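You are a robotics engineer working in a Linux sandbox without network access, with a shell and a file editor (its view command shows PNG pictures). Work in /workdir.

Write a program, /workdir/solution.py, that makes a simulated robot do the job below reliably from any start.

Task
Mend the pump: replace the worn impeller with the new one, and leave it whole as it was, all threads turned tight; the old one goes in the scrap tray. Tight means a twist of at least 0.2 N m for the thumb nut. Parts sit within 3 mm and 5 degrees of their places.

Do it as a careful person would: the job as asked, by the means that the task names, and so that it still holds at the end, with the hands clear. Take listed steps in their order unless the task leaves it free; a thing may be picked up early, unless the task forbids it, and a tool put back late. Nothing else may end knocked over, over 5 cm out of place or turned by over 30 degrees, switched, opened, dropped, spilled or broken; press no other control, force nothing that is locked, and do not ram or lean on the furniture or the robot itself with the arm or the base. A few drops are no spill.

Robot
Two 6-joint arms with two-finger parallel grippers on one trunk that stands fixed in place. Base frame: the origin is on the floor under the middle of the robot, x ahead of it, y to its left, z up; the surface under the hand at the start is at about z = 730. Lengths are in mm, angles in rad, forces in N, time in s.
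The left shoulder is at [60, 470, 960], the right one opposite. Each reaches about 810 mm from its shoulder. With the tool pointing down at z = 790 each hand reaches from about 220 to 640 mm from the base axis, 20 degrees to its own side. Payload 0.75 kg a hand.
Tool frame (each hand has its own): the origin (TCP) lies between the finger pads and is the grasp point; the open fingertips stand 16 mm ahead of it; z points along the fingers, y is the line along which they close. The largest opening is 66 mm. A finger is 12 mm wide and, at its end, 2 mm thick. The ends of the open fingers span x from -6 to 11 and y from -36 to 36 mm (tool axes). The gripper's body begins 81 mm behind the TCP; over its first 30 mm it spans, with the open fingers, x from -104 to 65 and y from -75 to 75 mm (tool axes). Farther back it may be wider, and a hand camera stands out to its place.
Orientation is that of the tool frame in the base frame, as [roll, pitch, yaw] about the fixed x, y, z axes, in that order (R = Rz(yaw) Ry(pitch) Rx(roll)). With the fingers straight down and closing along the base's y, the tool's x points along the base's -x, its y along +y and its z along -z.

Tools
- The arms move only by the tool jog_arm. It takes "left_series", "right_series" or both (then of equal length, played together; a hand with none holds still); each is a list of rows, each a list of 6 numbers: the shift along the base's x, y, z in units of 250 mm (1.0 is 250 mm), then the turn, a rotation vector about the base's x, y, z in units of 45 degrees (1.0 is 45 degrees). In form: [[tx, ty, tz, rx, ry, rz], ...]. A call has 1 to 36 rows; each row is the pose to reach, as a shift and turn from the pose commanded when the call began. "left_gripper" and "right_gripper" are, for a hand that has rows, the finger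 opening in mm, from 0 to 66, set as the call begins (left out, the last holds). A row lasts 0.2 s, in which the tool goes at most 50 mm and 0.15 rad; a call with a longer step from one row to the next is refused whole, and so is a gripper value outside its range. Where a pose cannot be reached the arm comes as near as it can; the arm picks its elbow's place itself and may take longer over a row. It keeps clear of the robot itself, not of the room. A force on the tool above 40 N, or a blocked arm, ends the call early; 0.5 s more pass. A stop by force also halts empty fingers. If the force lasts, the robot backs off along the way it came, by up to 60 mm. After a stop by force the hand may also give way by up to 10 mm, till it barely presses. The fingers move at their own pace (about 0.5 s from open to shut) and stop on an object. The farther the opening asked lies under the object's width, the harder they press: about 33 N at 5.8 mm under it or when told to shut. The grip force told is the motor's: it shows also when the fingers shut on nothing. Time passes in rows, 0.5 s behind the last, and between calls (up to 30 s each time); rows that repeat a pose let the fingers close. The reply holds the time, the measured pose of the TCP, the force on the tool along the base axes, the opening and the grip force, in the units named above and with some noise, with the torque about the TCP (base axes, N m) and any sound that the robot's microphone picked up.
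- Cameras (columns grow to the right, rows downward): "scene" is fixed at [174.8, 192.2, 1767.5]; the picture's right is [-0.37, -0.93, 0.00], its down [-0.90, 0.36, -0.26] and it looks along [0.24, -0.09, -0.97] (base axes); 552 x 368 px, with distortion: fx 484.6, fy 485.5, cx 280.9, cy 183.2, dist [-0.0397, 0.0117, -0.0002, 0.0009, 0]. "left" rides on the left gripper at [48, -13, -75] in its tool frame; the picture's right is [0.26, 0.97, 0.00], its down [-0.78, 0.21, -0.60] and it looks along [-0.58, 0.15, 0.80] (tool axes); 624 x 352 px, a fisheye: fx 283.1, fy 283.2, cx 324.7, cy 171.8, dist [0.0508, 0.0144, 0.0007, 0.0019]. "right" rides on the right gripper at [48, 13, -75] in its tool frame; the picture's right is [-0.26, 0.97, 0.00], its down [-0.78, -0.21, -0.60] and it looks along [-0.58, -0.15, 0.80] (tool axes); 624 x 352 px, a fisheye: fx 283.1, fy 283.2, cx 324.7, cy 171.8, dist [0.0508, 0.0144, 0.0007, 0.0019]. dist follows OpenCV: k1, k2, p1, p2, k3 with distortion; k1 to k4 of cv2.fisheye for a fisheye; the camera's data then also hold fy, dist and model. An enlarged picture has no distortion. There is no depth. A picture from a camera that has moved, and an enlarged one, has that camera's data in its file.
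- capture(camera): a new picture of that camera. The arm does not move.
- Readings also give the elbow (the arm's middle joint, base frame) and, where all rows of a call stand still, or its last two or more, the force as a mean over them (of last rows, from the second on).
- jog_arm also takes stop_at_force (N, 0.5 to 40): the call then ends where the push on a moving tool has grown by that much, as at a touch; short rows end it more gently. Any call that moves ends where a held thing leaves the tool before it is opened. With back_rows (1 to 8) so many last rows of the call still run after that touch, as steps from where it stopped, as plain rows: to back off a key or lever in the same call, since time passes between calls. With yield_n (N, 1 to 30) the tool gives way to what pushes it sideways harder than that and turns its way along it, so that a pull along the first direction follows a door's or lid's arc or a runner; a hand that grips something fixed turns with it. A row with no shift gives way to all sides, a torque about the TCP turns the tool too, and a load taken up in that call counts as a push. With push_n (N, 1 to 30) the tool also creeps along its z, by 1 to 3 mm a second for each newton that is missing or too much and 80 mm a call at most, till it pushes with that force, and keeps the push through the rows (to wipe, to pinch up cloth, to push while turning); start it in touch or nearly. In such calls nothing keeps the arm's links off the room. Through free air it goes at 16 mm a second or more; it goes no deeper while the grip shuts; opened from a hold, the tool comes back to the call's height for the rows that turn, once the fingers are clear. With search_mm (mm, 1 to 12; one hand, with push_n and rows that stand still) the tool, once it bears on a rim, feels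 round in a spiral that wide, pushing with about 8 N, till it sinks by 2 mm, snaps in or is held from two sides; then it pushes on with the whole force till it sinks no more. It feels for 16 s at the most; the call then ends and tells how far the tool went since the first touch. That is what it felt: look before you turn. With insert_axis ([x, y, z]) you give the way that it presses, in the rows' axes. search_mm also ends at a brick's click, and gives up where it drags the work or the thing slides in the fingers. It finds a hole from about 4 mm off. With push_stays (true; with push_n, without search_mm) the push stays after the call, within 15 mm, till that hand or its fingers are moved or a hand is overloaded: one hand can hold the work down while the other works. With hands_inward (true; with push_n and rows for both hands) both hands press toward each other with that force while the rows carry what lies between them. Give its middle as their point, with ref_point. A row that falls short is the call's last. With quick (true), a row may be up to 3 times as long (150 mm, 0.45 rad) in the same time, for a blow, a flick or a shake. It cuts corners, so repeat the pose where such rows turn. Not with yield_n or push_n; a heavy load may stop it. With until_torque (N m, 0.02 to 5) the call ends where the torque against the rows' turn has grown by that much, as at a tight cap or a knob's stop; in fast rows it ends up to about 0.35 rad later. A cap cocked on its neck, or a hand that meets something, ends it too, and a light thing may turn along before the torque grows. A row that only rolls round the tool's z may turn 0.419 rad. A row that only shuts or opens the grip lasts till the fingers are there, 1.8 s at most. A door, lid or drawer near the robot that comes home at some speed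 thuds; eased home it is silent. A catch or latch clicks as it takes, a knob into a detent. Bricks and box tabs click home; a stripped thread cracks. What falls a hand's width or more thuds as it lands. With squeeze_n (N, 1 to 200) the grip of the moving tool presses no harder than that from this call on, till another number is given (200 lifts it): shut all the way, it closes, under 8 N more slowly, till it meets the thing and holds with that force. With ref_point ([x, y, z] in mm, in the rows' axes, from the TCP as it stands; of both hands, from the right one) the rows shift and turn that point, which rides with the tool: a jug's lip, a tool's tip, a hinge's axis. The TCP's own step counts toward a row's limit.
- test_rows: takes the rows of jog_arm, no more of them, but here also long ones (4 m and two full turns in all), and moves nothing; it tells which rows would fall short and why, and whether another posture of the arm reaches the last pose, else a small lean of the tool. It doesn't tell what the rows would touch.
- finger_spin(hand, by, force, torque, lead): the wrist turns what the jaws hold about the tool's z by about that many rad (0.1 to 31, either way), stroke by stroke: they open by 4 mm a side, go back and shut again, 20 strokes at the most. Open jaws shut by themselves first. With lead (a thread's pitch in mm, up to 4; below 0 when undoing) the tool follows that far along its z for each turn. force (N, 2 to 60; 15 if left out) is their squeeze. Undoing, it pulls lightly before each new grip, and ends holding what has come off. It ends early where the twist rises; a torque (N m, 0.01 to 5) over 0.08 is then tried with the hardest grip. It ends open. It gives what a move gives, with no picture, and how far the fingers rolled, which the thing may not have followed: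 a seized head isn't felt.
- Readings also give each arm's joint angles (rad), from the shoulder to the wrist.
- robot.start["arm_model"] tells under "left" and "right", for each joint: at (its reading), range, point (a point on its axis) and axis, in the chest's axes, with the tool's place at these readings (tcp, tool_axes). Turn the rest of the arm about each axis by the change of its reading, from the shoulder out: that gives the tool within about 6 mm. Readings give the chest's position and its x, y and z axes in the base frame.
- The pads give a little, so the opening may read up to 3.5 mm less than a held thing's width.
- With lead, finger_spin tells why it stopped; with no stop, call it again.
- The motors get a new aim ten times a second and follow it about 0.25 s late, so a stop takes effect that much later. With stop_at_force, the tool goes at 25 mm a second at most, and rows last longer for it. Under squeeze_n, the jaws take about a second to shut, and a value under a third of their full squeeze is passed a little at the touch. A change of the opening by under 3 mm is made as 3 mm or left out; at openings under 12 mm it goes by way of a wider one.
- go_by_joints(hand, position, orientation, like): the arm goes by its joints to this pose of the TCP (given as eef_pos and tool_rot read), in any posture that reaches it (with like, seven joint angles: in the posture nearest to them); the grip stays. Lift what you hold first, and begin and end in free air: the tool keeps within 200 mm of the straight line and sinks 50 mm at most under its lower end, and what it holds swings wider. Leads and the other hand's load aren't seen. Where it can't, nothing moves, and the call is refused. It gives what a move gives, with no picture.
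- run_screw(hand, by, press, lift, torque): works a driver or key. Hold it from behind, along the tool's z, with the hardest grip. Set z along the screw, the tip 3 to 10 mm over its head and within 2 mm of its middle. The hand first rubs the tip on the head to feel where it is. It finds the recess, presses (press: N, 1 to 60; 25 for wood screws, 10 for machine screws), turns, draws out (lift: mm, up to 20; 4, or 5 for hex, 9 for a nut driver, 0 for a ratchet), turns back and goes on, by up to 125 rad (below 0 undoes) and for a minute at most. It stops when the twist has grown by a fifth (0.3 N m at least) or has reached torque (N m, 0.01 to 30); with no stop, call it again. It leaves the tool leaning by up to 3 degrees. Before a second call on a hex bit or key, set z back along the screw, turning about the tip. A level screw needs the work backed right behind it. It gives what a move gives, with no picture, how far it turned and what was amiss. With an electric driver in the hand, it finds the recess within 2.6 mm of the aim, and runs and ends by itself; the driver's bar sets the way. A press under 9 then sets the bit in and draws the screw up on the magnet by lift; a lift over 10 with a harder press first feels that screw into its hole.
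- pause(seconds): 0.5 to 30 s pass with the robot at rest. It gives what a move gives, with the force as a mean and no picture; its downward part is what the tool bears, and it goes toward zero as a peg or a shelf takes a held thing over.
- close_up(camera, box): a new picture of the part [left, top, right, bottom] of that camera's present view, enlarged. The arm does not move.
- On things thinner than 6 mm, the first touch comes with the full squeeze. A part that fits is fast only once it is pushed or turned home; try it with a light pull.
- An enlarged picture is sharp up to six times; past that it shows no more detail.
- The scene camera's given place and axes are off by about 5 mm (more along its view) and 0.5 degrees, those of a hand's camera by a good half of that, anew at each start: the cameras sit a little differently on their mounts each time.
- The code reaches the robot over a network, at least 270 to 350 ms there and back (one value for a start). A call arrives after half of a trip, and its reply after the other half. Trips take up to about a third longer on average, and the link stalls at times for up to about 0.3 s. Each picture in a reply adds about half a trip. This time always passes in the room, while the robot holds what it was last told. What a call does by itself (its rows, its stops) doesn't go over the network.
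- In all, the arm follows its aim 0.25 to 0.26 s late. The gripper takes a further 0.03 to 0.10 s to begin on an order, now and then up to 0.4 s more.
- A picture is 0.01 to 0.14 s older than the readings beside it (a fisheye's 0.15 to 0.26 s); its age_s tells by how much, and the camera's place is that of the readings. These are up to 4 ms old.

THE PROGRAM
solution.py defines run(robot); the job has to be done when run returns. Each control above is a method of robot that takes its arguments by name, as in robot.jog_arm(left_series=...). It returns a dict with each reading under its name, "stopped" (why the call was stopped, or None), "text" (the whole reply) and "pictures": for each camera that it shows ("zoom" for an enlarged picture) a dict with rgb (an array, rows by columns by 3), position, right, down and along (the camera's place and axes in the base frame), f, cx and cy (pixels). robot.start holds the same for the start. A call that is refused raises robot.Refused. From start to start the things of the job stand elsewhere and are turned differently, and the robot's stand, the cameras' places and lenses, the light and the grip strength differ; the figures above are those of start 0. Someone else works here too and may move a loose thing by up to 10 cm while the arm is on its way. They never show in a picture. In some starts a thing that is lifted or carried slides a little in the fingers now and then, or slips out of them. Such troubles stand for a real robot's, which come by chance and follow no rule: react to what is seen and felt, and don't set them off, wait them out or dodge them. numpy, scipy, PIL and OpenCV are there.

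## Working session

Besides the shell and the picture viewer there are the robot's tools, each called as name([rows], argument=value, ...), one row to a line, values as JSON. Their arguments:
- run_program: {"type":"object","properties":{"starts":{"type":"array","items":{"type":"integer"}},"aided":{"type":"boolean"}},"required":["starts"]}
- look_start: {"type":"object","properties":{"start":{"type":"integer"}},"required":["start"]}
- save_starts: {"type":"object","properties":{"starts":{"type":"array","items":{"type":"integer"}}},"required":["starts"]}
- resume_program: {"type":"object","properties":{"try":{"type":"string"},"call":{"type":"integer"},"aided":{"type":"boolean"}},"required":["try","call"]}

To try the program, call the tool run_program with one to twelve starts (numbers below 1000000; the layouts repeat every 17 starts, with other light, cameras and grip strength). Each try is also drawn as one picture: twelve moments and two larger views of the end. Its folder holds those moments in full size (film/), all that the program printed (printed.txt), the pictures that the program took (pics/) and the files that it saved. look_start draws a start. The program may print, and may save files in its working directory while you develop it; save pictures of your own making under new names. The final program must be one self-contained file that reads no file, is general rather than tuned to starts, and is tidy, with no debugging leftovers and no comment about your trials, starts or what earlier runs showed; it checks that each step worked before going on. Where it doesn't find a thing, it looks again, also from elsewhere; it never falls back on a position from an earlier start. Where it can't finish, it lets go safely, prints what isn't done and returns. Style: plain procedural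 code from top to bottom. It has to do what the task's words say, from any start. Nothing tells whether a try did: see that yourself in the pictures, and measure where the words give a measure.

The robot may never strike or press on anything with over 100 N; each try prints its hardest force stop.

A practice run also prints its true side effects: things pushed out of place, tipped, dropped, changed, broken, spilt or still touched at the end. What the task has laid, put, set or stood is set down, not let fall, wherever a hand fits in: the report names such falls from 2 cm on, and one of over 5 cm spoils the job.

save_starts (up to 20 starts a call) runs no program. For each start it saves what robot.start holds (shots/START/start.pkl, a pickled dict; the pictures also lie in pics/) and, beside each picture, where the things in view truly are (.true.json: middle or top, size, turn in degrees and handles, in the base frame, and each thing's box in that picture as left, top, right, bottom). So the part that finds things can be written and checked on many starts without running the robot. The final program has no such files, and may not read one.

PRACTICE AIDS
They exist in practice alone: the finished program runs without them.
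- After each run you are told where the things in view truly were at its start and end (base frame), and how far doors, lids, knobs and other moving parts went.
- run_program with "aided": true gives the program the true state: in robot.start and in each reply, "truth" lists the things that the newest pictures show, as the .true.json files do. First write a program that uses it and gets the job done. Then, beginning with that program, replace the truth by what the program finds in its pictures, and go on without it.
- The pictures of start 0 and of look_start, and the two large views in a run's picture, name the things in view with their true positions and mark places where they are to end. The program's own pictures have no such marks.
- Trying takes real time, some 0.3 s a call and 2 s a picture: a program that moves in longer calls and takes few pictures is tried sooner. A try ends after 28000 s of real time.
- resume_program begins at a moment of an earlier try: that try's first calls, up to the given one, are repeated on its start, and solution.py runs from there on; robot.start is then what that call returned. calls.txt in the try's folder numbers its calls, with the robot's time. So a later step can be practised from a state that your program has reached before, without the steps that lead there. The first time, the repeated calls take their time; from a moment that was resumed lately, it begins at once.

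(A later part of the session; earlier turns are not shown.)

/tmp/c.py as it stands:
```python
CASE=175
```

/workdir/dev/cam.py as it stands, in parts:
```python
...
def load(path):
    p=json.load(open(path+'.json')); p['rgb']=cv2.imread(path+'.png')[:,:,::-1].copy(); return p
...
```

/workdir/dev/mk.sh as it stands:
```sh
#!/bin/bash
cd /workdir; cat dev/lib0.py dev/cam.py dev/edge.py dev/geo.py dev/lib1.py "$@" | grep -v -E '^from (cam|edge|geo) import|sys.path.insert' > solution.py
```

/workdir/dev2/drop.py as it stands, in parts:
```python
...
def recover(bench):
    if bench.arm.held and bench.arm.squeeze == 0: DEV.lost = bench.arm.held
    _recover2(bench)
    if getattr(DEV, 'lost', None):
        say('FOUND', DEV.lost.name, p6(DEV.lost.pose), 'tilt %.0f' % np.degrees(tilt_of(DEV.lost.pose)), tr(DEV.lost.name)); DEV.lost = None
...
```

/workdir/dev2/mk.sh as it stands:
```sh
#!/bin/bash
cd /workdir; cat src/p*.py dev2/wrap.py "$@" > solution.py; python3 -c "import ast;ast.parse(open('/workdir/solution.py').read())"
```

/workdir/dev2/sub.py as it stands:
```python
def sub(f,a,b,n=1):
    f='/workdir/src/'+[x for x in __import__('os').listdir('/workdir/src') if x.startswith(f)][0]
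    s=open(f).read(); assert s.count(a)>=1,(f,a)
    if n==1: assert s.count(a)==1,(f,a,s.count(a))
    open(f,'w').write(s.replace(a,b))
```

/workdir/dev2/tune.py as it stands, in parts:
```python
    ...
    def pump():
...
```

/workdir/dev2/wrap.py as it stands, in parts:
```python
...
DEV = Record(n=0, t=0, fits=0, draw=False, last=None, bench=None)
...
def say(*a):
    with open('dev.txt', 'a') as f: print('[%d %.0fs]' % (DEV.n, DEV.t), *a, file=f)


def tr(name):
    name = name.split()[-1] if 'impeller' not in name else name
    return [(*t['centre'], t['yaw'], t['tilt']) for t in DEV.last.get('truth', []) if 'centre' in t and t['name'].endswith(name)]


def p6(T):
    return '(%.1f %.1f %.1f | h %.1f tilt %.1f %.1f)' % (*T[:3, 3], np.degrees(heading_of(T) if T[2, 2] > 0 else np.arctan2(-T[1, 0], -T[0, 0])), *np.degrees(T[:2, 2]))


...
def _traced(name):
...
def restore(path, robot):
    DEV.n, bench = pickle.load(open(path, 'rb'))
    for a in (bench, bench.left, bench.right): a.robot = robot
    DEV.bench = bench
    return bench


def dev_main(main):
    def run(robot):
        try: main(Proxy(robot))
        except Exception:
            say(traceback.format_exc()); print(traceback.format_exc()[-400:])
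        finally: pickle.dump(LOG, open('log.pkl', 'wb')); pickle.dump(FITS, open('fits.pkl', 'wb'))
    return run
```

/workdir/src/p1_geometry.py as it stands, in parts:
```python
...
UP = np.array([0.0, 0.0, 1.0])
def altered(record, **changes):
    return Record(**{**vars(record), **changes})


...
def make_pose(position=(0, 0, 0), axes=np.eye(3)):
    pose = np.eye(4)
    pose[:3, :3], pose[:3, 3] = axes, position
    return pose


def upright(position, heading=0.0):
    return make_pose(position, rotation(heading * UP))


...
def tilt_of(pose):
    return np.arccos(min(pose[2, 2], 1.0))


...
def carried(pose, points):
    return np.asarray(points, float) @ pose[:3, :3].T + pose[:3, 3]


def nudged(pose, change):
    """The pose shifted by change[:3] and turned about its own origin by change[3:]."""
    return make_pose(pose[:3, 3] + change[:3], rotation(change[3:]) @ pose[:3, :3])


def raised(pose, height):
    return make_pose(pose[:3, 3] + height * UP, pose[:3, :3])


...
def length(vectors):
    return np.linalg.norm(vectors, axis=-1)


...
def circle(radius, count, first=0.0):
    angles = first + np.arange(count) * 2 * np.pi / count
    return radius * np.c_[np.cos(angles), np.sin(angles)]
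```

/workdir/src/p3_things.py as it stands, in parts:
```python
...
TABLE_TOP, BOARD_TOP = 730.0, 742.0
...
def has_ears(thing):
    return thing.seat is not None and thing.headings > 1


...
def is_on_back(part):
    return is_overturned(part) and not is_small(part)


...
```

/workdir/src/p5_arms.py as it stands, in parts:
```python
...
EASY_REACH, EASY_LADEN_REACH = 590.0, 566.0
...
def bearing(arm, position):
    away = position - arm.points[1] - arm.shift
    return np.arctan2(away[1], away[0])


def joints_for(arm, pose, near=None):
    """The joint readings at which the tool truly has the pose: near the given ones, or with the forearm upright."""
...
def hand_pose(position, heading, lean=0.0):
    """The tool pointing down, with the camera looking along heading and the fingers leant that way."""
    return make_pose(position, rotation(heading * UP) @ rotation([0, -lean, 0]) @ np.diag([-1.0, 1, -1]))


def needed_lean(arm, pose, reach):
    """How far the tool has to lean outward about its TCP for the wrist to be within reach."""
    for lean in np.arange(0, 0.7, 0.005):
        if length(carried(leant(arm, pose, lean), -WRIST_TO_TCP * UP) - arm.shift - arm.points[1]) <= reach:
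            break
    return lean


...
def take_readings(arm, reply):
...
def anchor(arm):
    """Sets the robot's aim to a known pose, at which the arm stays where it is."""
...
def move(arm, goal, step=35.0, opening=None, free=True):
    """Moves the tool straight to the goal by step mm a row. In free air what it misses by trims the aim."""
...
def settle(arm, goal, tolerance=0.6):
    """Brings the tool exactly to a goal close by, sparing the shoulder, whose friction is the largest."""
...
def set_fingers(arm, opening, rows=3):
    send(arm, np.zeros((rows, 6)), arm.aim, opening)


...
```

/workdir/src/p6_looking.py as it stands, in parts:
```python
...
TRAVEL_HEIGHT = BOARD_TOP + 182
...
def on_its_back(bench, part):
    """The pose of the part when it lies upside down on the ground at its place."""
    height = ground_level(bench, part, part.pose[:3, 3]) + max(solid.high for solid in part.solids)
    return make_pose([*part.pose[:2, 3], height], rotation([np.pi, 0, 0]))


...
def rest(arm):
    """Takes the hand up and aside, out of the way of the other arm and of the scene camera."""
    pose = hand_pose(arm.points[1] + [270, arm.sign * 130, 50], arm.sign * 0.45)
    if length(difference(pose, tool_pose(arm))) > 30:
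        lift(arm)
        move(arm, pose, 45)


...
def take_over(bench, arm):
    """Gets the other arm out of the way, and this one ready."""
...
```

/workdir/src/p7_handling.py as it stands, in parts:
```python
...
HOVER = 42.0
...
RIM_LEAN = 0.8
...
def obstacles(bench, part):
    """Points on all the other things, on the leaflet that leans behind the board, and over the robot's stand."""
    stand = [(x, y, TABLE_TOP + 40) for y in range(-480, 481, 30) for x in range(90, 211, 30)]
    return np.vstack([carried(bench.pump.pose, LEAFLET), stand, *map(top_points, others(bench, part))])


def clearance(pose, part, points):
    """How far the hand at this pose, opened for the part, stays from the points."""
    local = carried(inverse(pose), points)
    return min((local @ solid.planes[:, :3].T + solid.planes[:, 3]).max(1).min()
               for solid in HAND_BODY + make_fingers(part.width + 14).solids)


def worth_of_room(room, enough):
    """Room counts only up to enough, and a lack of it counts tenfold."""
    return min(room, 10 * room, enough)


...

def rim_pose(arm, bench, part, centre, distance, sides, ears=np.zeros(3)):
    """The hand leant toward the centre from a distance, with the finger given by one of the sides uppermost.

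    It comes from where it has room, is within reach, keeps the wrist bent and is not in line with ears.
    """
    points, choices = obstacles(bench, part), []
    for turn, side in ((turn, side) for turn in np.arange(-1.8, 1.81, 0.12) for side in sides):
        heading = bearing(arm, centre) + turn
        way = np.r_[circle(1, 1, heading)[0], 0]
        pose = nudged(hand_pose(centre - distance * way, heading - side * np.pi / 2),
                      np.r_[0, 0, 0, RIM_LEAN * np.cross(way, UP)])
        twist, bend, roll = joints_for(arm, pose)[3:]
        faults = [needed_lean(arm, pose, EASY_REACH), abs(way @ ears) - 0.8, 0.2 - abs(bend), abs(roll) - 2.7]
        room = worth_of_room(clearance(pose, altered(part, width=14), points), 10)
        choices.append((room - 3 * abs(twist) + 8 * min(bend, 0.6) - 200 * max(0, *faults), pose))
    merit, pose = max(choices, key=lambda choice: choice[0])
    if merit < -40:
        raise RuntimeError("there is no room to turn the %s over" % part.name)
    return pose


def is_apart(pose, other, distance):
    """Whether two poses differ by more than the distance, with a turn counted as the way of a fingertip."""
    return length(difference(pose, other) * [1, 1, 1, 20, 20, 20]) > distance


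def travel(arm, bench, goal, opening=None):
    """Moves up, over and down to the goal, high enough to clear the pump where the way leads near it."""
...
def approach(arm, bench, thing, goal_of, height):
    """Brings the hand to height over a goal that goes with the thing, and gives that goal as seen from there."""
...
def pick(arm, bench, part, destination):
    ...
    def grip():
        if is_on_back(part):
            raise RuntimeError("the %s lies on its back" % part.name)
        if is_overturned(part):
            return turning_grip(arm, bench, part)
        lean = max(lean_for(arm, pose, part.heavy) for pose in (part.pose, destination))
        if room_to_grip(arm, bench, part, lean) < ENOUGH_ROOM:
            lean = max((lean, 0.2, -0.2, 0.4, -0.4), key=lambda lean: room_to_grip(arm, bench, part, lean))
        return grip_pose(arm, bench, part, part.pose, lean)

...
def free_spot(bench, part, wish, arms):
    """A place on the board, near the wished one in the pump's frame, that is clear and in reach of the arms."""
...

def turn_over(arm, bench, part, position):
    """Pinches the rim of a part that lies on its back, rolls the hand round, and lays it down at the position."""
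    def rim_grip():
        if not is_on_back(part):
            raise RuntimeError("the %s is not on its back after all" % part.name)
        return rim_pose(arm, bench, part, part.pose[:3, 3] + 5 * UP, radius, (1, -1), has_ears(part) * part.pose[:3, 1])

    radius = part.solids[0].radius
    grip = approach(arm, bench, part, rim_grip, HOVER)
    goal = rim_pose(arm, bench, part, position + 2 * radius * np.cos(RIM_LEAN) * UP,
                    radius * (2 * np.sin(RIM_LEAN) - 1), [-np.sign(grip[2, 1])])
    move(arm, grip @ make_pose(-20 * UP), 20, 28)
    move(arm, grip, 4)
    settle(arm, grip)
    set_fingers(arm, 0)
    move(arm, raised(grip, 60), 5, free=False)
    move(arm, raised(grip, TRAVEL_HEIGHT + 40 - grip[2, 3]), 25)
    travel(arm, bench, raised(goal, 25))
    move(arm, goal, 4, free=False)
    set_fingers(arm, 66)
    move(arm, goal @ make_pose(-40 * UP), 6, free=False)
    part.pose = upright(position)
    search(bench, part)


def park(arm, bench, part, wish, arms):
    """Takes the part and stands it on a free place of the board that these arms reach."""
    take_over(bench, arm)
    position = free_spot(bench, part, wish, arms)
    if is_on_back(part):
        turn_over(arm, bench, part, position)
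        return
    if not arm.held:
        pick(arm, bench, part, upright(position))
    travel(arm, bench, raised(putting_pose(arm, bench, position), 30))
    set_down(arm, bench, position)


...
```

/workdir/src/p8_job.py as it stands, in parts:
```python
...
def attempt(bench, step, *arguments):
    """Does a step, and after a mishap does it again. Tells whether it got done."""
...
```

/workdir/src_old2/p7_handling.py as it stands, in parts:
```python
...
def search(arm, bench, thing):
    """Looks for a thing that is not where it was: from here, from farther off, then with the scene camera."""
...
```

```bash
cd /workdir; cut -c1-170 runs/054_start175/dev.txt | grep -v "fit " | sed -n '8,$p'
```

```text
[203 482s] CHECKPOINT 00 call 203
[203 482s] PARK left worn impeller
[203 482s] TURN_OVER left worn impeller
[204 491s]     move left (283.2 48.2 965.4 | h -159.6 tilt 14.3 -38.5) off [-0.24 -0.23  4.57 -0.44 -0.36 -0.22] F [ 0.3 -0.5  0.1] T [ 0.06  0.12 -0.04] w 66.1 0
[204 491s]       joints [ 1.04  0.07  2.02  0.43  0.29 -2.15] aim [ 1.04  0.05  2.01  0.42  0.29 -2.15]
[205 494s] TEXT left hand out of reach, approached as far as the arm can: row 9 (row 9: the arm can't take that pose from this posture; short by 5.0 mm and 0.0 rad)
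[206 494s] TROUBLE in turn_over the left arm fell short: out of reach
[206 494s] RECOVER
[207 496s]     fingers 66.0 F [ 0.5  0.7 -1.1] T [-0.03  0.02 -0.09] w 66.1 0
[208 499s]     move left (283.9 47.4 916.5 | h -153.9 tilt 20.9 -35.1) off [-1.52  0.78  0.32 -0.03 -0.13 -0.27] F [ 0.6 -0.6 -0.3] T [-0.02 -0.02 -0.01] w 66.1 0
[208 499s]       joints [ 1.12  0.17  2.09 -0.56  0.11 -1.12] aim [ 1.12  0.15  2.08 -0.56  0.12 -1.12]
[208 499s] PARK left worn impeller
[208 499s] TURN_OVER left worn impeller
[209 502s]     move left (283.2 48.2 810.9 | h -159.6 tilt 14.3 -38.5) off [ 0.44 -1.07  2.45 -0.1  -0.43 -0.21] F [-0.8 -0.3 -1.4] T [0.   0.03 0.01] w 66.1 0
[209 502s]       joints [ 1.04  0.44  2.14 -0.56 -0.26 -1.2 ] aim [ 1.04  0.43  2.13 -0.57 -0.27 -1.19]
[212 505s] TEXT left hand out of reach, approached as far as the arm can: row 4 (row 4: the arm would meet the robot's body; short by 4.0 mm and 0.0 rad)
[213 506s] TROUBLE in turn_over the left arm fell short: out of reach
[213 506s] RECOVER
[214 507s]     fingers 36.0 F [ 0.7 -0.1 -1.8] T [-0.12 -0.01  0.03] w 36.1 0
[215 510s]     move left (279.4 57.4 807.6 | h -160.0 tilt 14.3 -38.6) off [ 1.11 -0.89  1.45 -0.02 -0.3   0.42] F [ 0.9 -1.1 -1.3] T [-0.01 -0.02 -0.03] w 36.1 0
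[215 510s]       joints [ 1.04  0.44  2.18 -0.5  -0.29 -1.27] aim [ 1.03  0.42  2.17 -0.53 -0.3  -1.24]
[217 514s] TEXT left hand out of reach, approached as far as the arm can: row 15 (row 15: joint 6 at its end (1 is at the shoulder); short by 6.0 mm and 0.017 rad)
[218 518s] TROUBLE in recover the left arm fell short: out of reach
[218 518s] RECOVER
[219 520s]     fingers 44.1 F [ 0.1 -0.4 -0.1] T [-0.01  0.04  0.04] w 44.0 0
[221 528s]     move left (281.9 55.4 903.7 | h -155.0 tilt 20.8 -34.8) off [ 3.21  1.39  1.7  -0.85  0.77 -0.65] F [ 0.7 -0.6 -0.7] T [ 0.   -0.01  0.01] w 44.0 0
[221 528s]       joints [ 1.09  0.18  2.12 -0.27  0.06 -1.44] aim [ 1.11  0.16  2.12 -0.76  0.08 -0.94]
[222 531s]     move left (285.2 56.8 924.0 | h -155.6 tilt 19.8 -35.6) off [ 1.44  1.67  1.48 -0.64  0.65 -0.74] F [-0.3  1.6  0.1] T [ 0.01  0.03 -0.01] w 44.0 0
[222 531s]       joints [ 1.07  0.13  2.11  0.13  0.12 -1.86] aim [ 1.09  0.11  2.1  -0.16  0.12 -1.56]
[222 531s] PARK left worn impeller
[222 531s] TURN_OVER left worn impeller
[223 534s]     move left (283.8 46.8 925.5 | h -159.7 tilt 14.3 -38.5) off [ 1.02  0.47 -1.35 -0.13  0.71 -1.  ] F [ 0.  -0.7 -1.7] T [-0.04 -0.05  0.07] w 66.1 0
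[223 534s]       joints [ 1.02  0.16  2.07  0.84  0.21 -2.59] aim [ 1.04  0.14  2.06  0.75  0.18 -2.48]
[224 538s] TEXT left hand out of reach, approached as far as the arm can: row 11 (row 11: the arm can't take that pose from this posture; short by 5.0 mm and 0.017 rad)
[225 539s] TROUBLE in turn_over the left arm fell short: out of reach
[225 539s] RECOVER
[226 540s]     fingers 66.0 F [-0.9  0.9 -1.2] T [-0.11 -0.02  0.01] w 66.1 0
[227 542s]     move left (284.3 45.9 895.0 | h -156.2 tilt 18.3 -34.8) off [-0.84  0.09  1.91 -0.21 -0.25 -0.11] F [ 0.7  0.4 -1. ] T [-0.03  0.03  0.02] w 66.1 0
[227 542s]       joints [ 1.1   0.22  2.08 -0.09  0.09 -1.61] aim [ 1.1   0.2   2.07 -0.08  0.09 -1.63]
[228 544s]     move left (283.5 46.0 924.0 | h -156.3 tilt 18.5 -35.0) off [-1.67 -0.92  1.58 -0.2  -0.27 -0.29] F [ 1.  -1.2  0.2] T [-0.04  0.01  0.02] w 66.1 0
[228 544s]       joints [ 1.1   0.16  2.05 -0.08  0.17 -1.63] aim [ 1.1   0.14  2.04 -0.08  0.17 -1.63]
[228 544s] PARK left worn impeller
[228 544s] TURN_OVER left worn impeller
[229 546s] TEXT left hand out of reach, approached as far as the arm can: row 4 (row 4: the arm can't take that pose from this posture; short by 4.0 mm and 0.0 rad)
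[230 547s] TROUBLE in turn_over the left arm fell short: out of reach
[230 547s] RECOVER
[231 549s]     fingers 66.0 F [ 0.6 -0.3 -2.6] T [-0.08 -0.01 -0.02] w 66.1 0
[232 551s]     move left (280.2 44.1 906.5 | h -156.7 tilt 18.7 -35.7) off [-2.51 -0.3   1.4  -0.23 -0.13 -0.52] F [-0.9  0.8 -0.4] T [ 0.1  -0.02 -0.03] w 66.1 0
[232 551s]       joints [ 1.11  0.19  2.09 -0.1   0.09 -1.61] aim [ 1.11  0.18  2.07 -0.15  0.09 -1.56]
[233 552s]     move left (277.7 43.8 924.0 | h -157.2 tilt 18.5 -36.0) off [-0.61 -0.1   0.07  0.09  0.1   0.21] F [ 0.9  1.3 -1.2] T [-0.1  -0.01  0.04] w 66.1 0
[233 552s]       joints [ 1.11  0.16  2.07 -0.11  0.14 -1.6 ] aim [ 1.11  0.13  2.06 -0.09  0.14 -1.62]
[233 552s] PARK left worn impeller
[233 552s] TURN_OVER left worn impeller
[234 554s] TEXT left hand out of reach, approached as far as the arm can: row 4 (row 4: the arm can't take that pose from this posture; short by 12.0 mm and 0.0 rad)
[235 555s] TROUBLE in turn_over the left arm fell short: out of reach
[235 555s] RECOVER
[236 557s]     fingers 66.0 F [ 1.   1.1 -1.2] T [ 0.   -0.01 -0.06] w 66.1 0
[237 559s]     move left (277.2 42.1 914.4 | h -157.0 tilt 18.6 -36.4) off [-1.22 -0.82  2.73 -0.21  0.05  0.07] F [ 0.9 -0.2 -0.4] T [-0.01  0.02  0.03] w 66.1 0
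[237 559s]       joints [ 1.12  0.17  2.08 -0.14  0.1  -1.56] aim [ 1.12  0.16  2.07 -0.12  0.09 -1.58]
[237 559s] PARK left worn impeller
[237 559s] TURN_OVER left worn impeller
[238 561s] TEXT left hand out of reach, approached as far as the arm can: row 3 (row 3: the arm can't take that pose from this posture; short by 6.0 mm and 0.0 rad)
[239 562s] TROUBLE in turn_over the left arm fell short: out of reach
[239 562s] RECOVER
[240 563s]     fingers 66.0 F [ 0.1  1.9 -1.1] T [-0.08 -0.03  0.01] w 66.1 0
[241 566s]     move left (274.5 40.7 914.3 | h -157.2 tilt 18.4 -36.7) off [-1.47 -0.78  1.92 -0.34 -0.07  0.07] F [ 1.7 -1.7 -0.8] T [0.07 0.03 0.03] w 66.1 0
[241 566s]       joints [ 1.12  0.17  2.09 -0.15  0.08 -1.55] aim [ 1.12  0.16  2.08 -0.11  0.08 -1.6 ]
[241 566s] PARK left worn impeller
[241 566s] TURN_OVER left worn impeller
[242 571s]     move left (283.8 46.8 924.0 | h -159.7 tilt 14.3 -38.5) off [-0.66 -0.91  2.39 -0.19 -0.07  0.02] F [ 0.2  0.2 -1.1] T [-0.03 -0.05  0.05] w 66.1 0
[242 571s]       joints [ 1.04  0.16  2.07  0.76  0.18 -2.49] aim [ 1.04  0.14  2.06  0.77  0.18 -2.5 ]
[243 575s] TEXT left hand out of reach, approached as far as the arm can: row 18 (row 18: joint 4 at its end (1 is at the shoulder); short by 5.0 mm and 0.017 rad)
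[244 580s] TROUBLE in turn_over the left arm fell short: out of reach
[245 583s]     move left (280.5 44.5 924.0 | h -155.8 tilt 19.5 -35.8) off [-1.08 -0.15  1.54 -0.3  -0.08 -0.17] F [ 0.5 -0.6  0.4] T [0.15 0.07 0.05] w 66.1 0
[245 583s]       joints [ 1.11  0.15  2.07 -0.23  0.13 -1.47] aim [ 1.12  0.14  2.06 -0.24  0.13 -1.45]
[246 589s]     move left (329.9 599.9 1009.9 | h 25.8 tilt 0.0 0.0) off [ 0.4  -0.82 -1.14  0.01  0.3  -0.01] F [-2.  -2.7 -2.7] T [ 0.04 -0.07 -0.01] w 66.1 0
[246 589s]       joints [-0.42 -0.17  1.93 -0.06  1.39  0.04] aim [-0.42 -0.19  1.93 -0.06  1.39  0.04]
```

```bash
cd /workdir; python3 - <<'EOF'
exec(open('dev2/sub.py').read())
import re
f='/workdir/src/p7_handling.py'; s=open(f).read()
a=s.index('def rim_pose('); b=s.index('def is_apart(')
s=s[:a]+s[b:]
a=s.index('def turn_over('); b=s.index('def park(')
s=s[:a]+'''def slanting_hand(arm, bench, part, centre, distance, sides):
    """The best pose in which the hand leans toward the centre from a distance, with one finger over the other.

    sides says which finger may be on top. The wrist is either well bent, or straightens in the plane of the arm.
    """
    points, ears, choices = obstacles(bench, part), has_ears(part) * part.pose[:3, 1], []
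    for turn, side in ((turn, side) for turn in 0.12 * np.arange(-17, 18) for side in sides):
        heading = bearing(arm, centre) + turn
        way = np.r_[circle(1, 1, heading)[0], 0]
        pose = nudged(hand_pose(centre - distance * way, heading - side * np.pi / 2),
                      np.r_[0, 0, 0, RIM_LEAN * np.cross(way, UP)])
        bend, roll = joints_for(arm, pose)[4:]
        faults = [needed_lean(arm, pose, EASY_REACH), abs(way @ ears) - 0.8, abs(roll) - 2.5, bend - 1.8,
                  0.4 - bend if turn else 0]
        room = worth_of_room(clearance(pose, altered(part, width=18), points), 12)
        choices.append(Record(pose=pose, merit=room + 6 * min(bend, 0.6) - 400 * max(0, *faults)))
    return max(choices, key=lambda choice: choice.merit)


def turn_over(bench, part, wish, arms):
    """Pinches the rim of a part that lies on its back, rolls the hand round, and lays it down on a free place."""
    def rim_grip(arm):
        grip = slanting_hand(arm, bench, part, part.pose[:3, 3] + 3.2 * UP, radius - 9, (1, -1))
        return grip if is_on_back(part) else Record(merit=-np.inf)

    def checked(choice):
        if choice.merit < -30:
            raise RuntimeError("the %s cannot be turned over here" % part.name)
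        return choice.pose

    radius = part.solids[0].radius
    arm = max((bench.left, bench.right), key=lambda arm: rim_grip(arm).merit)
    take_over(bench, arm)
    position = free_spot(bench, part, wish, [arm, *arms])
    grip = approach(arm, bench, part, lambda: checked(rim_grip(arm)), HOVER)
    ahead = (2 * radius - 2) * np.array([np.sin(RIM_LEAN), np.cos(RIM_LEAN)])
    goal = checked(slanting_hand(arm, bench, part, position + ahead[1] * UP, ahead[0] - radius, [-np.sign(grip[2, 1])]))
    move(arm, grip @ make_pose(-26 * UP), 20, 32)
    move(arm, grip, 4)
    settle(arm, grip)
    move(arm, raised(grip, 60), 4, 0, free=False)
    move(arm, raised(grip, TRAVEL_HEIGHT + 40 - grip[2, 3]), 25)
    travel(arm, bench, raised(goal, 25))
    move(arm, goal, 4, free=False)
    set_fingers(arm, 66)
    move(arm, goal @ make_pose(-40 * UP), 6, free=False)
    part.pose = upright(position)
    search(bench, part)


'''+s[b:]
s=s.replace('''    take_over(bench, arm)
    position = free_spot(bench, part, wish, arms)
    if is_on_back(part):
        turn_over(arm, bench, part, position)
        return
''','''    if is_on_back(part):
        turn_over(bench, part, wish, arms)
        return
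    take_over(bench, arm)
    position = free_spot(bench, part, wish, arms)
''')
open(f,'w').write(s)
EOF
cat > dev2/t_cov.py <<'EOF'
exec(open('/workdir/dev2/off.py').read())
from multiprocessing import Pool
def job(a):
    run,st,name,angles,lam=a
    global RIM_LEAN; RIM_LEAN=lam
    _,B=pickle.load(open(run+'/state_%s.pkl'%st,'rb')); part=getattr(B,name); part.seated=False; out=[]
    R=part.solids[0].radius
    for ang in angles:
        for r in range(120,260,10):
            p=carried(B.pump.pose,np.r_[circle(r,1,np.radians(ang))[0],0]); part.pose=upright(p); part.pose=on_its_back(B,part)
            if length(obstacles(B,part)[:,:2]-p[:2]).min()>R+12: break
        ms=[]
        for arm in(B.left,B.right):
            g=slanting_hand(arm,B,part,part.pose[:3,3]+3.2*UP,R-9,(1,-1)); ms.append((g.merit,joints_for(arm,g.pose)[4]<0.38))
        out.append('%d@%d:'%(ang,r)+'/'.join('%.0f%s'%(max(m,-99),'*' if i else '') for m,i in ms))
    return '%s %.1f %s %s '%(run[-3:],lam,np.round(B.pump.pose[:2,3]),name)+'  '.join(out)
if __name__=='__main__':
    J=[]
    for n in(153,154,155,156,158,161):
        for lam in(0.8,0.7):
            J+=[('runs/048_start%d'%n,'06','worn',(-170,-150,-135,-115,-90),lam)]
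    for n in(153,155,156,158):
        J+=[('runs/048_start%d'%n,'09','cover',(30,60,90,120),0.8)]
    for r in Pool(2).imap(job,J): print(r)
EOF
time python3 dev2/t_cov.py
```

```text
153 0.8 [424. 231.] worn -170@130:6/14  -150@140:8/6  -135@170:-2*/-42*  -115@160:6/7  -90@250:-38/16
153 0.7 [424. 231.] worn -170@130:12/15  -150@140:12/13  -135@170:8/3  -115@160:13/15  -90@250:-33/16
154 0.8 [431. 134.] worn -170@130:4/10  -150@140:8/6  -135@170:-2*/-46  -115@160:10/11  -90@140:11/14
154 0.7 [431. 134.] worn -170@130:12/11*  -150@140:13/13  -135@170:7*/4  -115@160:16/16  -90@140:16/16
155 0.8 [524. 136.] worn -170@130:16/16  -150@140:16/16  -135@170:16/16  -115@250:2*/-11  -90@140:9/10
155 0.7 [524. 136.] worn -170@130:16/16  -150@140:16/16  -135@170:16/16  -115@250:5*/-7  -90@140:16/14
156 0.8 [485. 130.] worn -170@130:16/12*  -150@140:13/11*  -135@170:10*/15  -115@250:14/16  -90@250:-86/16
156 0.7 [485. 130.] worn -170@130:16/14  -150@140:16/16  -135@170:16/16  -115@250:16/16  -90@250:-41/16
158 0.8 [436. 131.] worn -170@130:5/10  -150@140:7/6  -135@170:1*/-46  -115@160:13/14  -90@140:10/15
158 0.7 [436. 131.] worn -170@130:13/10  -150@140:14/13  -135@170:10*/6  -115@160:16/16  -90@140:16/16
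161 0.8 [431. 119.] worn -170@130:6/10  -150@140:7/6  -135@170:3*/-27  -115@160:9/11  -90@140:9/16
161 0.7 [431. 119.] worn -170@130:14/11*  -150@140:15/14  -135@170:7*/4  -115@160:16/16  -90@140:16/16
153 0.8 [424. 231.] cover 30@250:-62*/-99  60@180:16/-99  90@250:-5*/-99  120@250:13/-99
155 0.8 [524. 136.] cover 30@250:-55*/-99  60@180:15/-99  90@250:16/-99  120@250:16/-99
156 0.8 [485. 130.] cover 30@250:-58*/-99  60@180:8/-99  90@250:16/-99  120@250:11/-99
158 0.8 [436. 131.] cover 30@250:-58*/-99  60@180:-22/-99  90@250:16/-99  120@250:-2/-99
real	0m37.516s
user	1m13.487s
sys	0m0.237s
```

```bash
cd /workdir; cat > dev2/x19.py <<'EOF'

CASES = {168: ('06', 'worn', (308, 0)), 175: ('06', 'worn', (304, 11)), 169: ('09', 'cover', (540, 200)), 173: ('09', 'cover', (520, 230))}
for _n in ('turn_over',): _traced(_n)
_move2, _slant = move, slanting_hand
def move(arm, goal, *a, **k):
    r = _move2(arm, goal, *a, **k); say('      joints', arm.joints)
    return r
def slanting_hand(arm, bench, part, centre, distance, sides):
    if len(sides) == 1 and DEV.again: sides = [-sides[0]]
    r = _slant(arm, bench, part, centre, distance, sides); say('  SLANT', arm.side, sides, '%.1f' % r.merit); return r
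def experiment(robot):
    global RIM_LEAN
    st, name, place = CASES[CASE]
    bench = restore('/workdir/runs/049_start%d/state_%s.pkl' % (CASE, st), robot)
    arm, part = bench.left, getattr(bench, name)
    for a in (bench.left, bench.right):
        if a.side + '_tool_rot' in robot.start: take_readings(a, robot.start)
    anchor(arm)
    part.seated = False; part.pose = upright([*place, BOARD_TOP]); bench.missing = part
    recover(bench)
    for k, (RIM_LEAN, wish) in enumerate(PLAN):
        DEV.again = k < len(PLAN) - 1
        ok = attempt(bench, turn_over, part, wish, [bench.left])
        print(RIM_LEAN, ok, bench.arm.side, p6(part.pose), '%.2f' % tilt_of(part.pose), tr(part.name))
        if not is_on_back(part): break
    rest(bench.arm); robot.capture(camera='scene')
run = dev_main(experiment)
EOF
echo "CASE=175; PLAN=[(0.7,(-130,-110)),(0.7,(-140,30)),(0.7,(0,-150)),(0.8,(-130,-110)),(0.7,(-130,-110))]" > /tmp/c.py; dev2/mk.sh /tmp/c.py dev2/x19.py
```

```text
(no output)
```

resume_program(try="049_start175", call=210, aided=true)

```text
start 175: the program ran to its end; ended at 1064 s after 267 calls; force stops 0; side effects: impeller worn was dropped, not set down; picture: runs/055_start175/film.png
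truly, at the start (base frame, mm): new impeller middle [538.0, -184.0, 753.0], turned 43.0 degrees; pump cover middle [429.0, 130.0, 852.0], turned -90.0 degrees; inlet strainer middle [429.0, 130.0, 863.0], turned -90.0 degrees; thumb nut middle [429.0, 196.0, 858.0], turned -90.0 degrees; thumb nut middle [429.0, 64.0, 858.0], turned -90.0 degrees; scrap tray top [339.0, -140.0, 746.0], turned -90.0 degrees; coolant pump middle [436.0, 130.0, 802.0], turned -90.0 degrees; scrap tray middle [339.0, -140.0, 754.0], turned -90.0 degrees; pump board middle [409.0, 130.0, 742.0], turned -90.0 degrees; leaflet middle [713.0, 110.0, 863.0], turned -86.0 degrees
truly, at the end (base frame, mm): new impeller middle [538.0, -184.0, 753.0], turned 43.0 degrees; pump cover middle [480.0, 433.0, 754.0], turned -90.0 degrees; inlet strainer middle [350.0, 433.0, 759.0], turned -90.0 degrees; hub cap middle [501.0, 308.0, 749.0], turned -56.0 degrees; thumb nut middle [428.0, 225.0, 750.0], turned 175.0 degrees; thumb nut middle [358.0, 304.0, 755.0], turned 151.0 degrees; worn impeller middle [294.0, 20.0, 753.0], turned 90.0 degrees; scrap tray top [339.0, -140.0, 746.0], turned -90.0 degrees
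Trouble: the left arm fell short: out of reach.
Trouble: the left arm fell short: out of reach.
Trouble: the left arm fell short: out of reach.
Trouble: the left arm fell short: out of reach.
Trouble: the left arm fell short: out of reach.
Trouble: the left arm fell short: out of reach.
Trouble: the left arm fell short: out of reach.
Trouble: the left arm fell short: out of reach.
0.7 False left (298.7 9.7 763.8 | h 179.9 tilt 0.2 0.2) 3.14 [(304.0, 11.0, 753.0, -5.0, 180)]
Trouble: the left arm fell short: out of reach.
Trouble: the left arm fell short: out of reach.
Trouble: the left arm fell short: out of reach.
Trouble: the left arm fell short: out of reach.
Trouble: the left arm fell short: out of reach.
Trouble: the left arm fell short: out of reach.
Trouble: the left arm fell short: out of reach.
Trouble: the left arm fell short: out of reach.
0.7 False left (298.5 9.6 764.2 | h 180.0 tilt 0.3 0.1) 3.14 [(304.0, 11.0, 753.0, -5.0, 180)]
Trouble: the left arm fell short: out of reach.
Trouble: the left arm fell short: out of reach.
Trouble: the left arm fell short: out of reach.
Trouble: the left arm fell short: out of reach.
Trouble: the left arm fell short: out of reach.
Trouble: the left arm fell short: out of reach.
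Trouble: the left arm fell short: out of reach.
Trouble: the left arm fell short: out of reach.
0.7 False left (298.4 9.8 763.8 | h 179.9 tilt 0.3 0.3) 3.13 [(304.0, 11.0, 753.0, -5.0, 180)]
Trouble: the left arm fell short: stopped in row 8 (left hand): the held thing left the tool; the commanded pose is now the measured one.
Trouble: the worn impeller is not where it was.
0.8 True right (291.5 6.9 764.1 | h -179.3 tilt 0.0 0.0) 3.14 [(297.0, 10.0, 753.0, -15.0, 180)]
Trouble: the worn impeller is not where it was.
0.7 True right (288.9 17.3 741.5 | h 0.1 tilt 0.0 0.0) 0.00 [(294.0, 20.0, 753.0, 90.0, 0)]
```

```bash
cd /workdir; cut -c1-170 runs/055_start175/dev.txt | grep -v "fit \|joints" | grep "SLANT\|TROUBLE\|TEXT\|TURN\| 3[0-9]$" | head -70
```

```text
[203 482s] TURN_OVER worn impeller
[203 482s]   SLANT left (1, -1) 8.5
[203 482s]   SLANT right (1, -1) -31.8
[203 482s]   SLANT left (1, -1) 8.5
[206 493s]   SLANT left (1, -1) 7.9
[206 493s]   SLANT left (1, -1) 7.9
[206 493s]   SLANT left [np.float64(1.0)] 15.6
[208 498s] TEXT left hand out of reach, approached as far as the arm can: row 5 (row 5: the arm would meet the robot's body; short by 5.0 mm and 0.0 rad)
[209 499s] TROUBLE in turn_over the left arm fell short: out of reach
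[212 506s] TURN_OVER worn impeller
[212 506s]   SLANT left (1, -1) 7.9
[212 506s]   SLANT right (1, -1) -32.0
[212 506s]   SLANT left (1, -1) 7.9
[214 509s]   SLANT left (1, -1) 8.0
[214 509s]   SLANT left (1, -1) 8.0
[214 509s]   SLANT left [np.float64(1.0)] 15.6
[216 514s] TEXT left hand out of reach, approached as far as the arm can: row 5 (row 5: the arm would meet the robot's body; short by 5.0 mm and 0.0 rad)
[217 515s] TROUBLE in turn_over the left arm fell short: out of reach
[220 522s] TURN_OVER worn impeller
[220 522s]   SLANT left (1, -1) 8.0
[220 522s]   SLANT right (1, -1) -30.2
[220 522s]   SLANT left (1, -1) 8.0
[222 525s]   SLANT left (1, -1) 7.9
[222 525s]   SLANT left (1, -1) 7.9
[222 525s]   SLANT left [np.float64(1.0)] 15.6
[224 530s] TEXT left hand out of reach, approached as far as the arm can: row 5 (row 5: the arm would meet the robot's body; short by 6.0 mm and 0.0 rad)
[225 531s] TROUBLE in turn_over the left arm fell short: out of reach
[228 536s] TEXT left hand out of reach, approached as far as the arm can: row 3 (row 3: the arm can't take that pose from this posture; short by 4.0 mm and 0.0 rad)
[229 538s] TROUBLE in recover the left arm fell short: out of reach
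[232 544s] TURN_OVER worn impeller
[232 544s]   SLANT left (1, -1) 7.9
[232 544s]   SLANT right (1, -1) -32.4
[232 544s]   SLANT left (1, -1) 7.9
[234 547s]   SLANT left (1, -1) 7.8
[234 547s]   SLANT left (1, -1) 7.8
[234 547s]   SLANT left [np.float64(1.0)] 15.6
[236 552s] TEXT left hand out of reach, approached as far as the arm can: row 5 (row 5: the arm would meet the robot's body; short by 6.0 mm and 0.0 rad)
[237 553s] TROUBLE in turn_over the left arm fell short: out of reach
[240 560s] TURN_OVER worn impeller
[240 560s]   SLANT left (1, -1) 7.8
[240 560s]   SLANT right (1, -1) -31.5
[240 560s]   SLANT left (1, -1) 7.8
[242 563s]   SLANT left (1, -1) 7.8
[242 563s]   SLANT left (1, -1) 7.8
[242 563s]   SLANT left [np.float64(1.0)] 15.6
[244 568s] TEXT left hand out of reach, approached as far as the arm can: row 5 (row 5: the arm would meet the robot's body; short by 7.0 mm and 0.0 rad)
[245 569s] TROUBLE in turn_over the left arm fell short: out of reach
[248 576s] TURN_OVER worn impeller
[248 576s]   SLANT left (1, -1) 7.8
[248 576s]   SLANT right (1, -1) -30.7
[248 576s]   SLANT left (1, -1) 7.8
[250 579s]   SLANT left (1, -1) 8.1
[250 579s]   SLANT left (1, -1) 8.1
[250 579s]   SLANT left [np.float64(1.0)] 15.6
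[252 584s] TEXT left hand out of reach, approached as far as the arm can: row 5 (row 5: the arm would meet the robot's body; short by 6.0 mm and 0.0 rad)
[253 585s] TROUBLE in turn_over the left arm fell short: out of reach
[256 592s] TURN_OVER worn impeller
[256 592s]   SLANT left (1, -1) 8.1
[256 592s]   SLANT right (1, -1) -30.7
[256 592s]   SLANT left (1, -1) 8.1
[258 595s]   SLANT left (1, -1) 7.7
[258 595s]   SLANT left (1, -1) 7.7
[258 595s]   SLANT left [np.float64(1.0)] 15.6
[260 600s] TEXT left hand out of reach, approached as far as the arm can: row 5 (row 5: the arm would meet the robot's body; short by 6.0 mm and 0.0 rad)
[261 601s] TROUBLE in turn_over the left arm fell short: out of reach
[261 601s] TURN_OVER worn impeller
[261 601s]   SLANT left (1, -1) 7.7
[261 601s]   SLANT right (1, -1) -32.1
[261 601s]   SLANT left (1, -1) 7.7
[263 604s]   SLANT left (1, -1) 7.9
```

```bash
cd /workdir; ls; wc -l src/p*.py; ls dev2; ls runs | tail -8
```

```text
dev
dev2
final_050.py
pics
runs
shots
solution.py
src
src_old1
src_old2
src_old3
src_old4
src_old5
src_old6
src_old7
src_old8
src_old9
start0
v.png
v2.png
   87 src/p1_geometry.py
   89 src/p2_solids.py
  211 src/p3_things.py
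  176 src/p4_vision.py
  238 src/p5_arms.py
  303 src/p6_looking.py
  495 src/p7_handling.py
  150 src/p8_job.py
 1749 total
aims.py
drop.py
drops.py
full.py
h1.py
hs.py
ins.py
lags.npy
lags.py
lay.py
lg.sh
marg.py
mk.sh
mont.py
nutz.py
off.py
ov.py
pic.py
pics.py
rise.py
sag.py
sag2.py
shares.py
slips.py
studs.py
sub.py
sum.py
t1.py
t10.py
t11.py
t12.py
t13.py
t14.py
t15.py
t16.py
t2.py
t3.py
t4.py
t5.py
t6.py
t7.py
t8.py
t9.py
t_166.py
t_back.py
t_cov.py
t_gl.py
t_gl2.py
t_spot.py
t_sv.py
tf.py
tune.py
tw.py
wrap.py
x1.py
x10.py
x11.py
x12.py
x13.py
x14.py
x15.py
x16.py
x17.py
x18.py
x19.py
x2.py
x3.py
x4.py
x5.py
x6.py
x7.py
x8.py
x9.py
050_start2010
050_start2011
050_start2012
051_start168
052_start169
053_start173
054_start175
055_start175
```

```bash
cd /workdir; cat src/p1*.py src/p2*.py
```

```text
"""Mends the coolant pump: opens it, swaps the impeller, and builds it up again.

Lengths are in mm and angles in rad. A pose is a 4 x 4 matrix. Things are found by fitting
the edges of simple solid models to the pictures; the same fits calibrate each arm.
"""
from types import SimpleNamespace as Record

import cv2
import numpy as np
from scipy.optimize import least_squares
from scipy.spatial import ConvexHull, cKDTree

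UP = np.array([0.0, 0.0, 1.0])


def altered(record, **changes):
    return Record(**{**vars(record), **changes})


# ---------------------------------------------------------------- poses

def rotation(vector):
    return cv2.Rodrigues(np.array(vector, float))[0]


def rotation_vector(matrix):
    skew = np.array([matrix[2, 1] - matrix[1, 2], matrix[0, 2] - matrix[2, 0], matrix[1, 0] - matrix[0, 1]]) / 2
    return skew if np.trace(matrix) > 2.9999 else cv2.Rodrigues(np.array(matrix))[0].ravel()


def make_pose(position=(0, 0, 0), axes=np.eye(3)):
    pose = np.eye(4)
    pose[:3, :3], pose[:3, 3] = axes, position
    return pose


def upright(position, heading=0.0):
    return make_pose(position, rotation(heading * UP))


def heading_of(pose):
    return np.arctan2(pose[1, 0] - pose[0, 1], pose[0, 0] + pose[1, 1])


def tilt_of(pose):
    return np.arccos(min(pose[2, 2], 1.0))


def inverse(pose):
    return make_pose(-pose[:3, 3] @ pose[:3, :3], pose[:3, :3].T)


def carried(pose, points):
    return np.asarray(points, float) @ pose[:3, :3].T + pose[:3, 3]


def nudged(pose, change):
    """The pose shifted by change[:3] and turned about its own origin by change[3:]."""
    return make_pose(pose[:3, 3] + change[:3], rotation(change[3:]) @ pose[:3, :3])


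def raised(pose, height):
    return make_pose(pose[:3, 3] + height * UP, pose[:3, :3])


def difference(goal, pose):
    """The change that nudges pose into goal."""
    return np.r_[goal[:3, 3] - pose[:3, 3], rotation_vector(goal[:3, :3] @ pose[:3, :3].T)]


def length(vectors):
    return np.linalg.norm(vectors, axis=-1)


def unit(vectors):
    return vectors / (length(vectors)[..., None] + 1e-12)


def wrapped(angle):
    return (angle + np.pi) % (2 * np.pi) - np.pi


def circle(radius, count, first=0.0):
    angles = first + np.arange(count) * 2 * np.pi / count
    return radius * np.c_[np.cos(angles), np.sin(angles)]


# ---------------------------------------------------------------- solids and rays

def tube(radius, low, high, colour, hole=0.0, at=(0, 0), edges=True, shade=0.6):
    """An upright tube or disc; shade says how bright its flank looks beside its top."""
    return Record(planes=None, radius=radius, low=low, high=high, hole=hole, at=np.array(at, float),
                  colour=colour, edges=edges, shade=shade)


def hull(points, colour=None):
    """A convex solid. One without a colour only hides what lies behind it."""
    planes = np.unique(ConvexHull(points).equations.round(5), axis=0)
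    return Record(planes=planes, colour=colour, edges=False, shade=0.6)


def box(x, y, z, colour=None, edges=True):
    solid = hull([(a, b, c) for a in x for b in y for c in z], colour)
    solid.corners = np.array([(x[0], y[0]), (x[1], y[0]), (x[1], y[1]), (x[0], y[1])], float)
    solid.low, solid.high, solid.edges = z[0], z[1], edges and colour is not None
    return solid


def first_hit(solid, eye, rays):
    """How far each ray goes till it meets the solid, and whether it meets a level face."""
    with np.errstate(all="ignore"):
        if solid.planes is not None:
            slope = rays @ solid.planes[:, :3].T
            reach = -(solid.planes[:, :3] @ eye + solid.planes[:, 3]) / slope
            entries = np.where(slope < 0, reach, -np.inf)
            enter, leave = entries.max(1), np.where(slope >= 0, reach, np.inf).min(1)
            level = np.abs(solid.planes[entries.argmax(1), 2]) > 0.9
        else:
            offset = eye[:2] - solid.at
            square, along = (rays[:, :2] ** 2).sum(1), rays[:, :2] @ offset
            outer, inner = (np.sqrt(along ** 2 - square * (offset @ offset - radius ** 2))
                            for radius in (solid.radius, solid.hole))
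            faces = np.array([solid.low - eye[2], solid.high - eye[2]])[:, None] / rays[:, 2]
            enter = np.maximum(faces.min(0), (-along - outer) / square)
            leave = np.minimum(faces.max(0), (-along + outer) / square)
            enter = np.where(np.abs(enter * square + along) < inner, (-along + inner) / square, enter)
            level = enter == faces.min(0)
        return np.where((enter < leave) & (enter > 0), enter, np.inf), level


def cast(things, eye, rays):
    """The distance and the expected colour along each ray; NaN where the colour is unknown."""
    nearest, colours = np.full(len(rays), np.inf), np.full((len(rays), 3), np.nan)
    for thing in things:
        local_eye, local_rays = carried(inverse(thing.pose), eye), rays @ thing.pose[:3, :3]
        for solid in thing.solids:
            distance, level = first_hit(solid, local_eye, local_rays)
            closer = distance < nearest
            nearest[closer] = distance[closer]
            colours[closer] = np.outer(np.where(level[closer], 1.0, solid.shade), solid.colour or [np.nan] * 3)
    return nearest, colours


def line_points(start, end, count):
    """Rows of a point on the line and the line's direction."""
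    start, end = np.array(start, float), np.array(end, float)
    points = start + np.outer((np.arange(count) + 0.5) / count, end - start)
    return np.c_[points, np.tile(unit(end - start), (count, 1))]


def outline(solids, eye):
    """Rows of point and direction on all edges of the solids, and on their flanks as seen from the eye."""
    rows = []
    for solid in (solid for solid in solids if solid.edges):
        if solid.planes is not None:
            for start, end in zip(solid.corners, np.roll(solid.corners, -1, 0)):
                count = int(np.clip(length(end - start) / 3, 2, 30))
                rows += [line_points([*start, z], [*end, z], count) for z in (solid.low, solid.high)]
            continue
        rims = [(solid.radius, solid.high), (solid.hole, solid.high)]
        if solid.high - solid.low > 0.5:
            rims += [(solid.radius, solid.low), (solid.hole, solid.low)]
        for radius, z in rims:
            if radius:
                ring = circle(1, 4 if radius < 2.5 else 20 if radius < 7 else 40 if radius < 22 else 72)
                level = np.ones(len(ring))
                rows.append(np.c_[solid.at + radius * ring, z * level, -ring[:, 1], ring[:, 0], 0 * level])
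        view = eye[:2] - solid.at
        if length(view) > 1.05 * solid.radius and solid.high - solid.low > 5:
            for side in (1, -1):
                angle = np.arctan2(view[1], view[0]) + side * np.arccos(solid.radius / length(view))
                flank = solid.at + circle(solid.radius, 1, angle)[0]
                rows.append(line_points([*flank, solid.low], [*flank, solid.high], 6))
    return np.vstack(rows)
```

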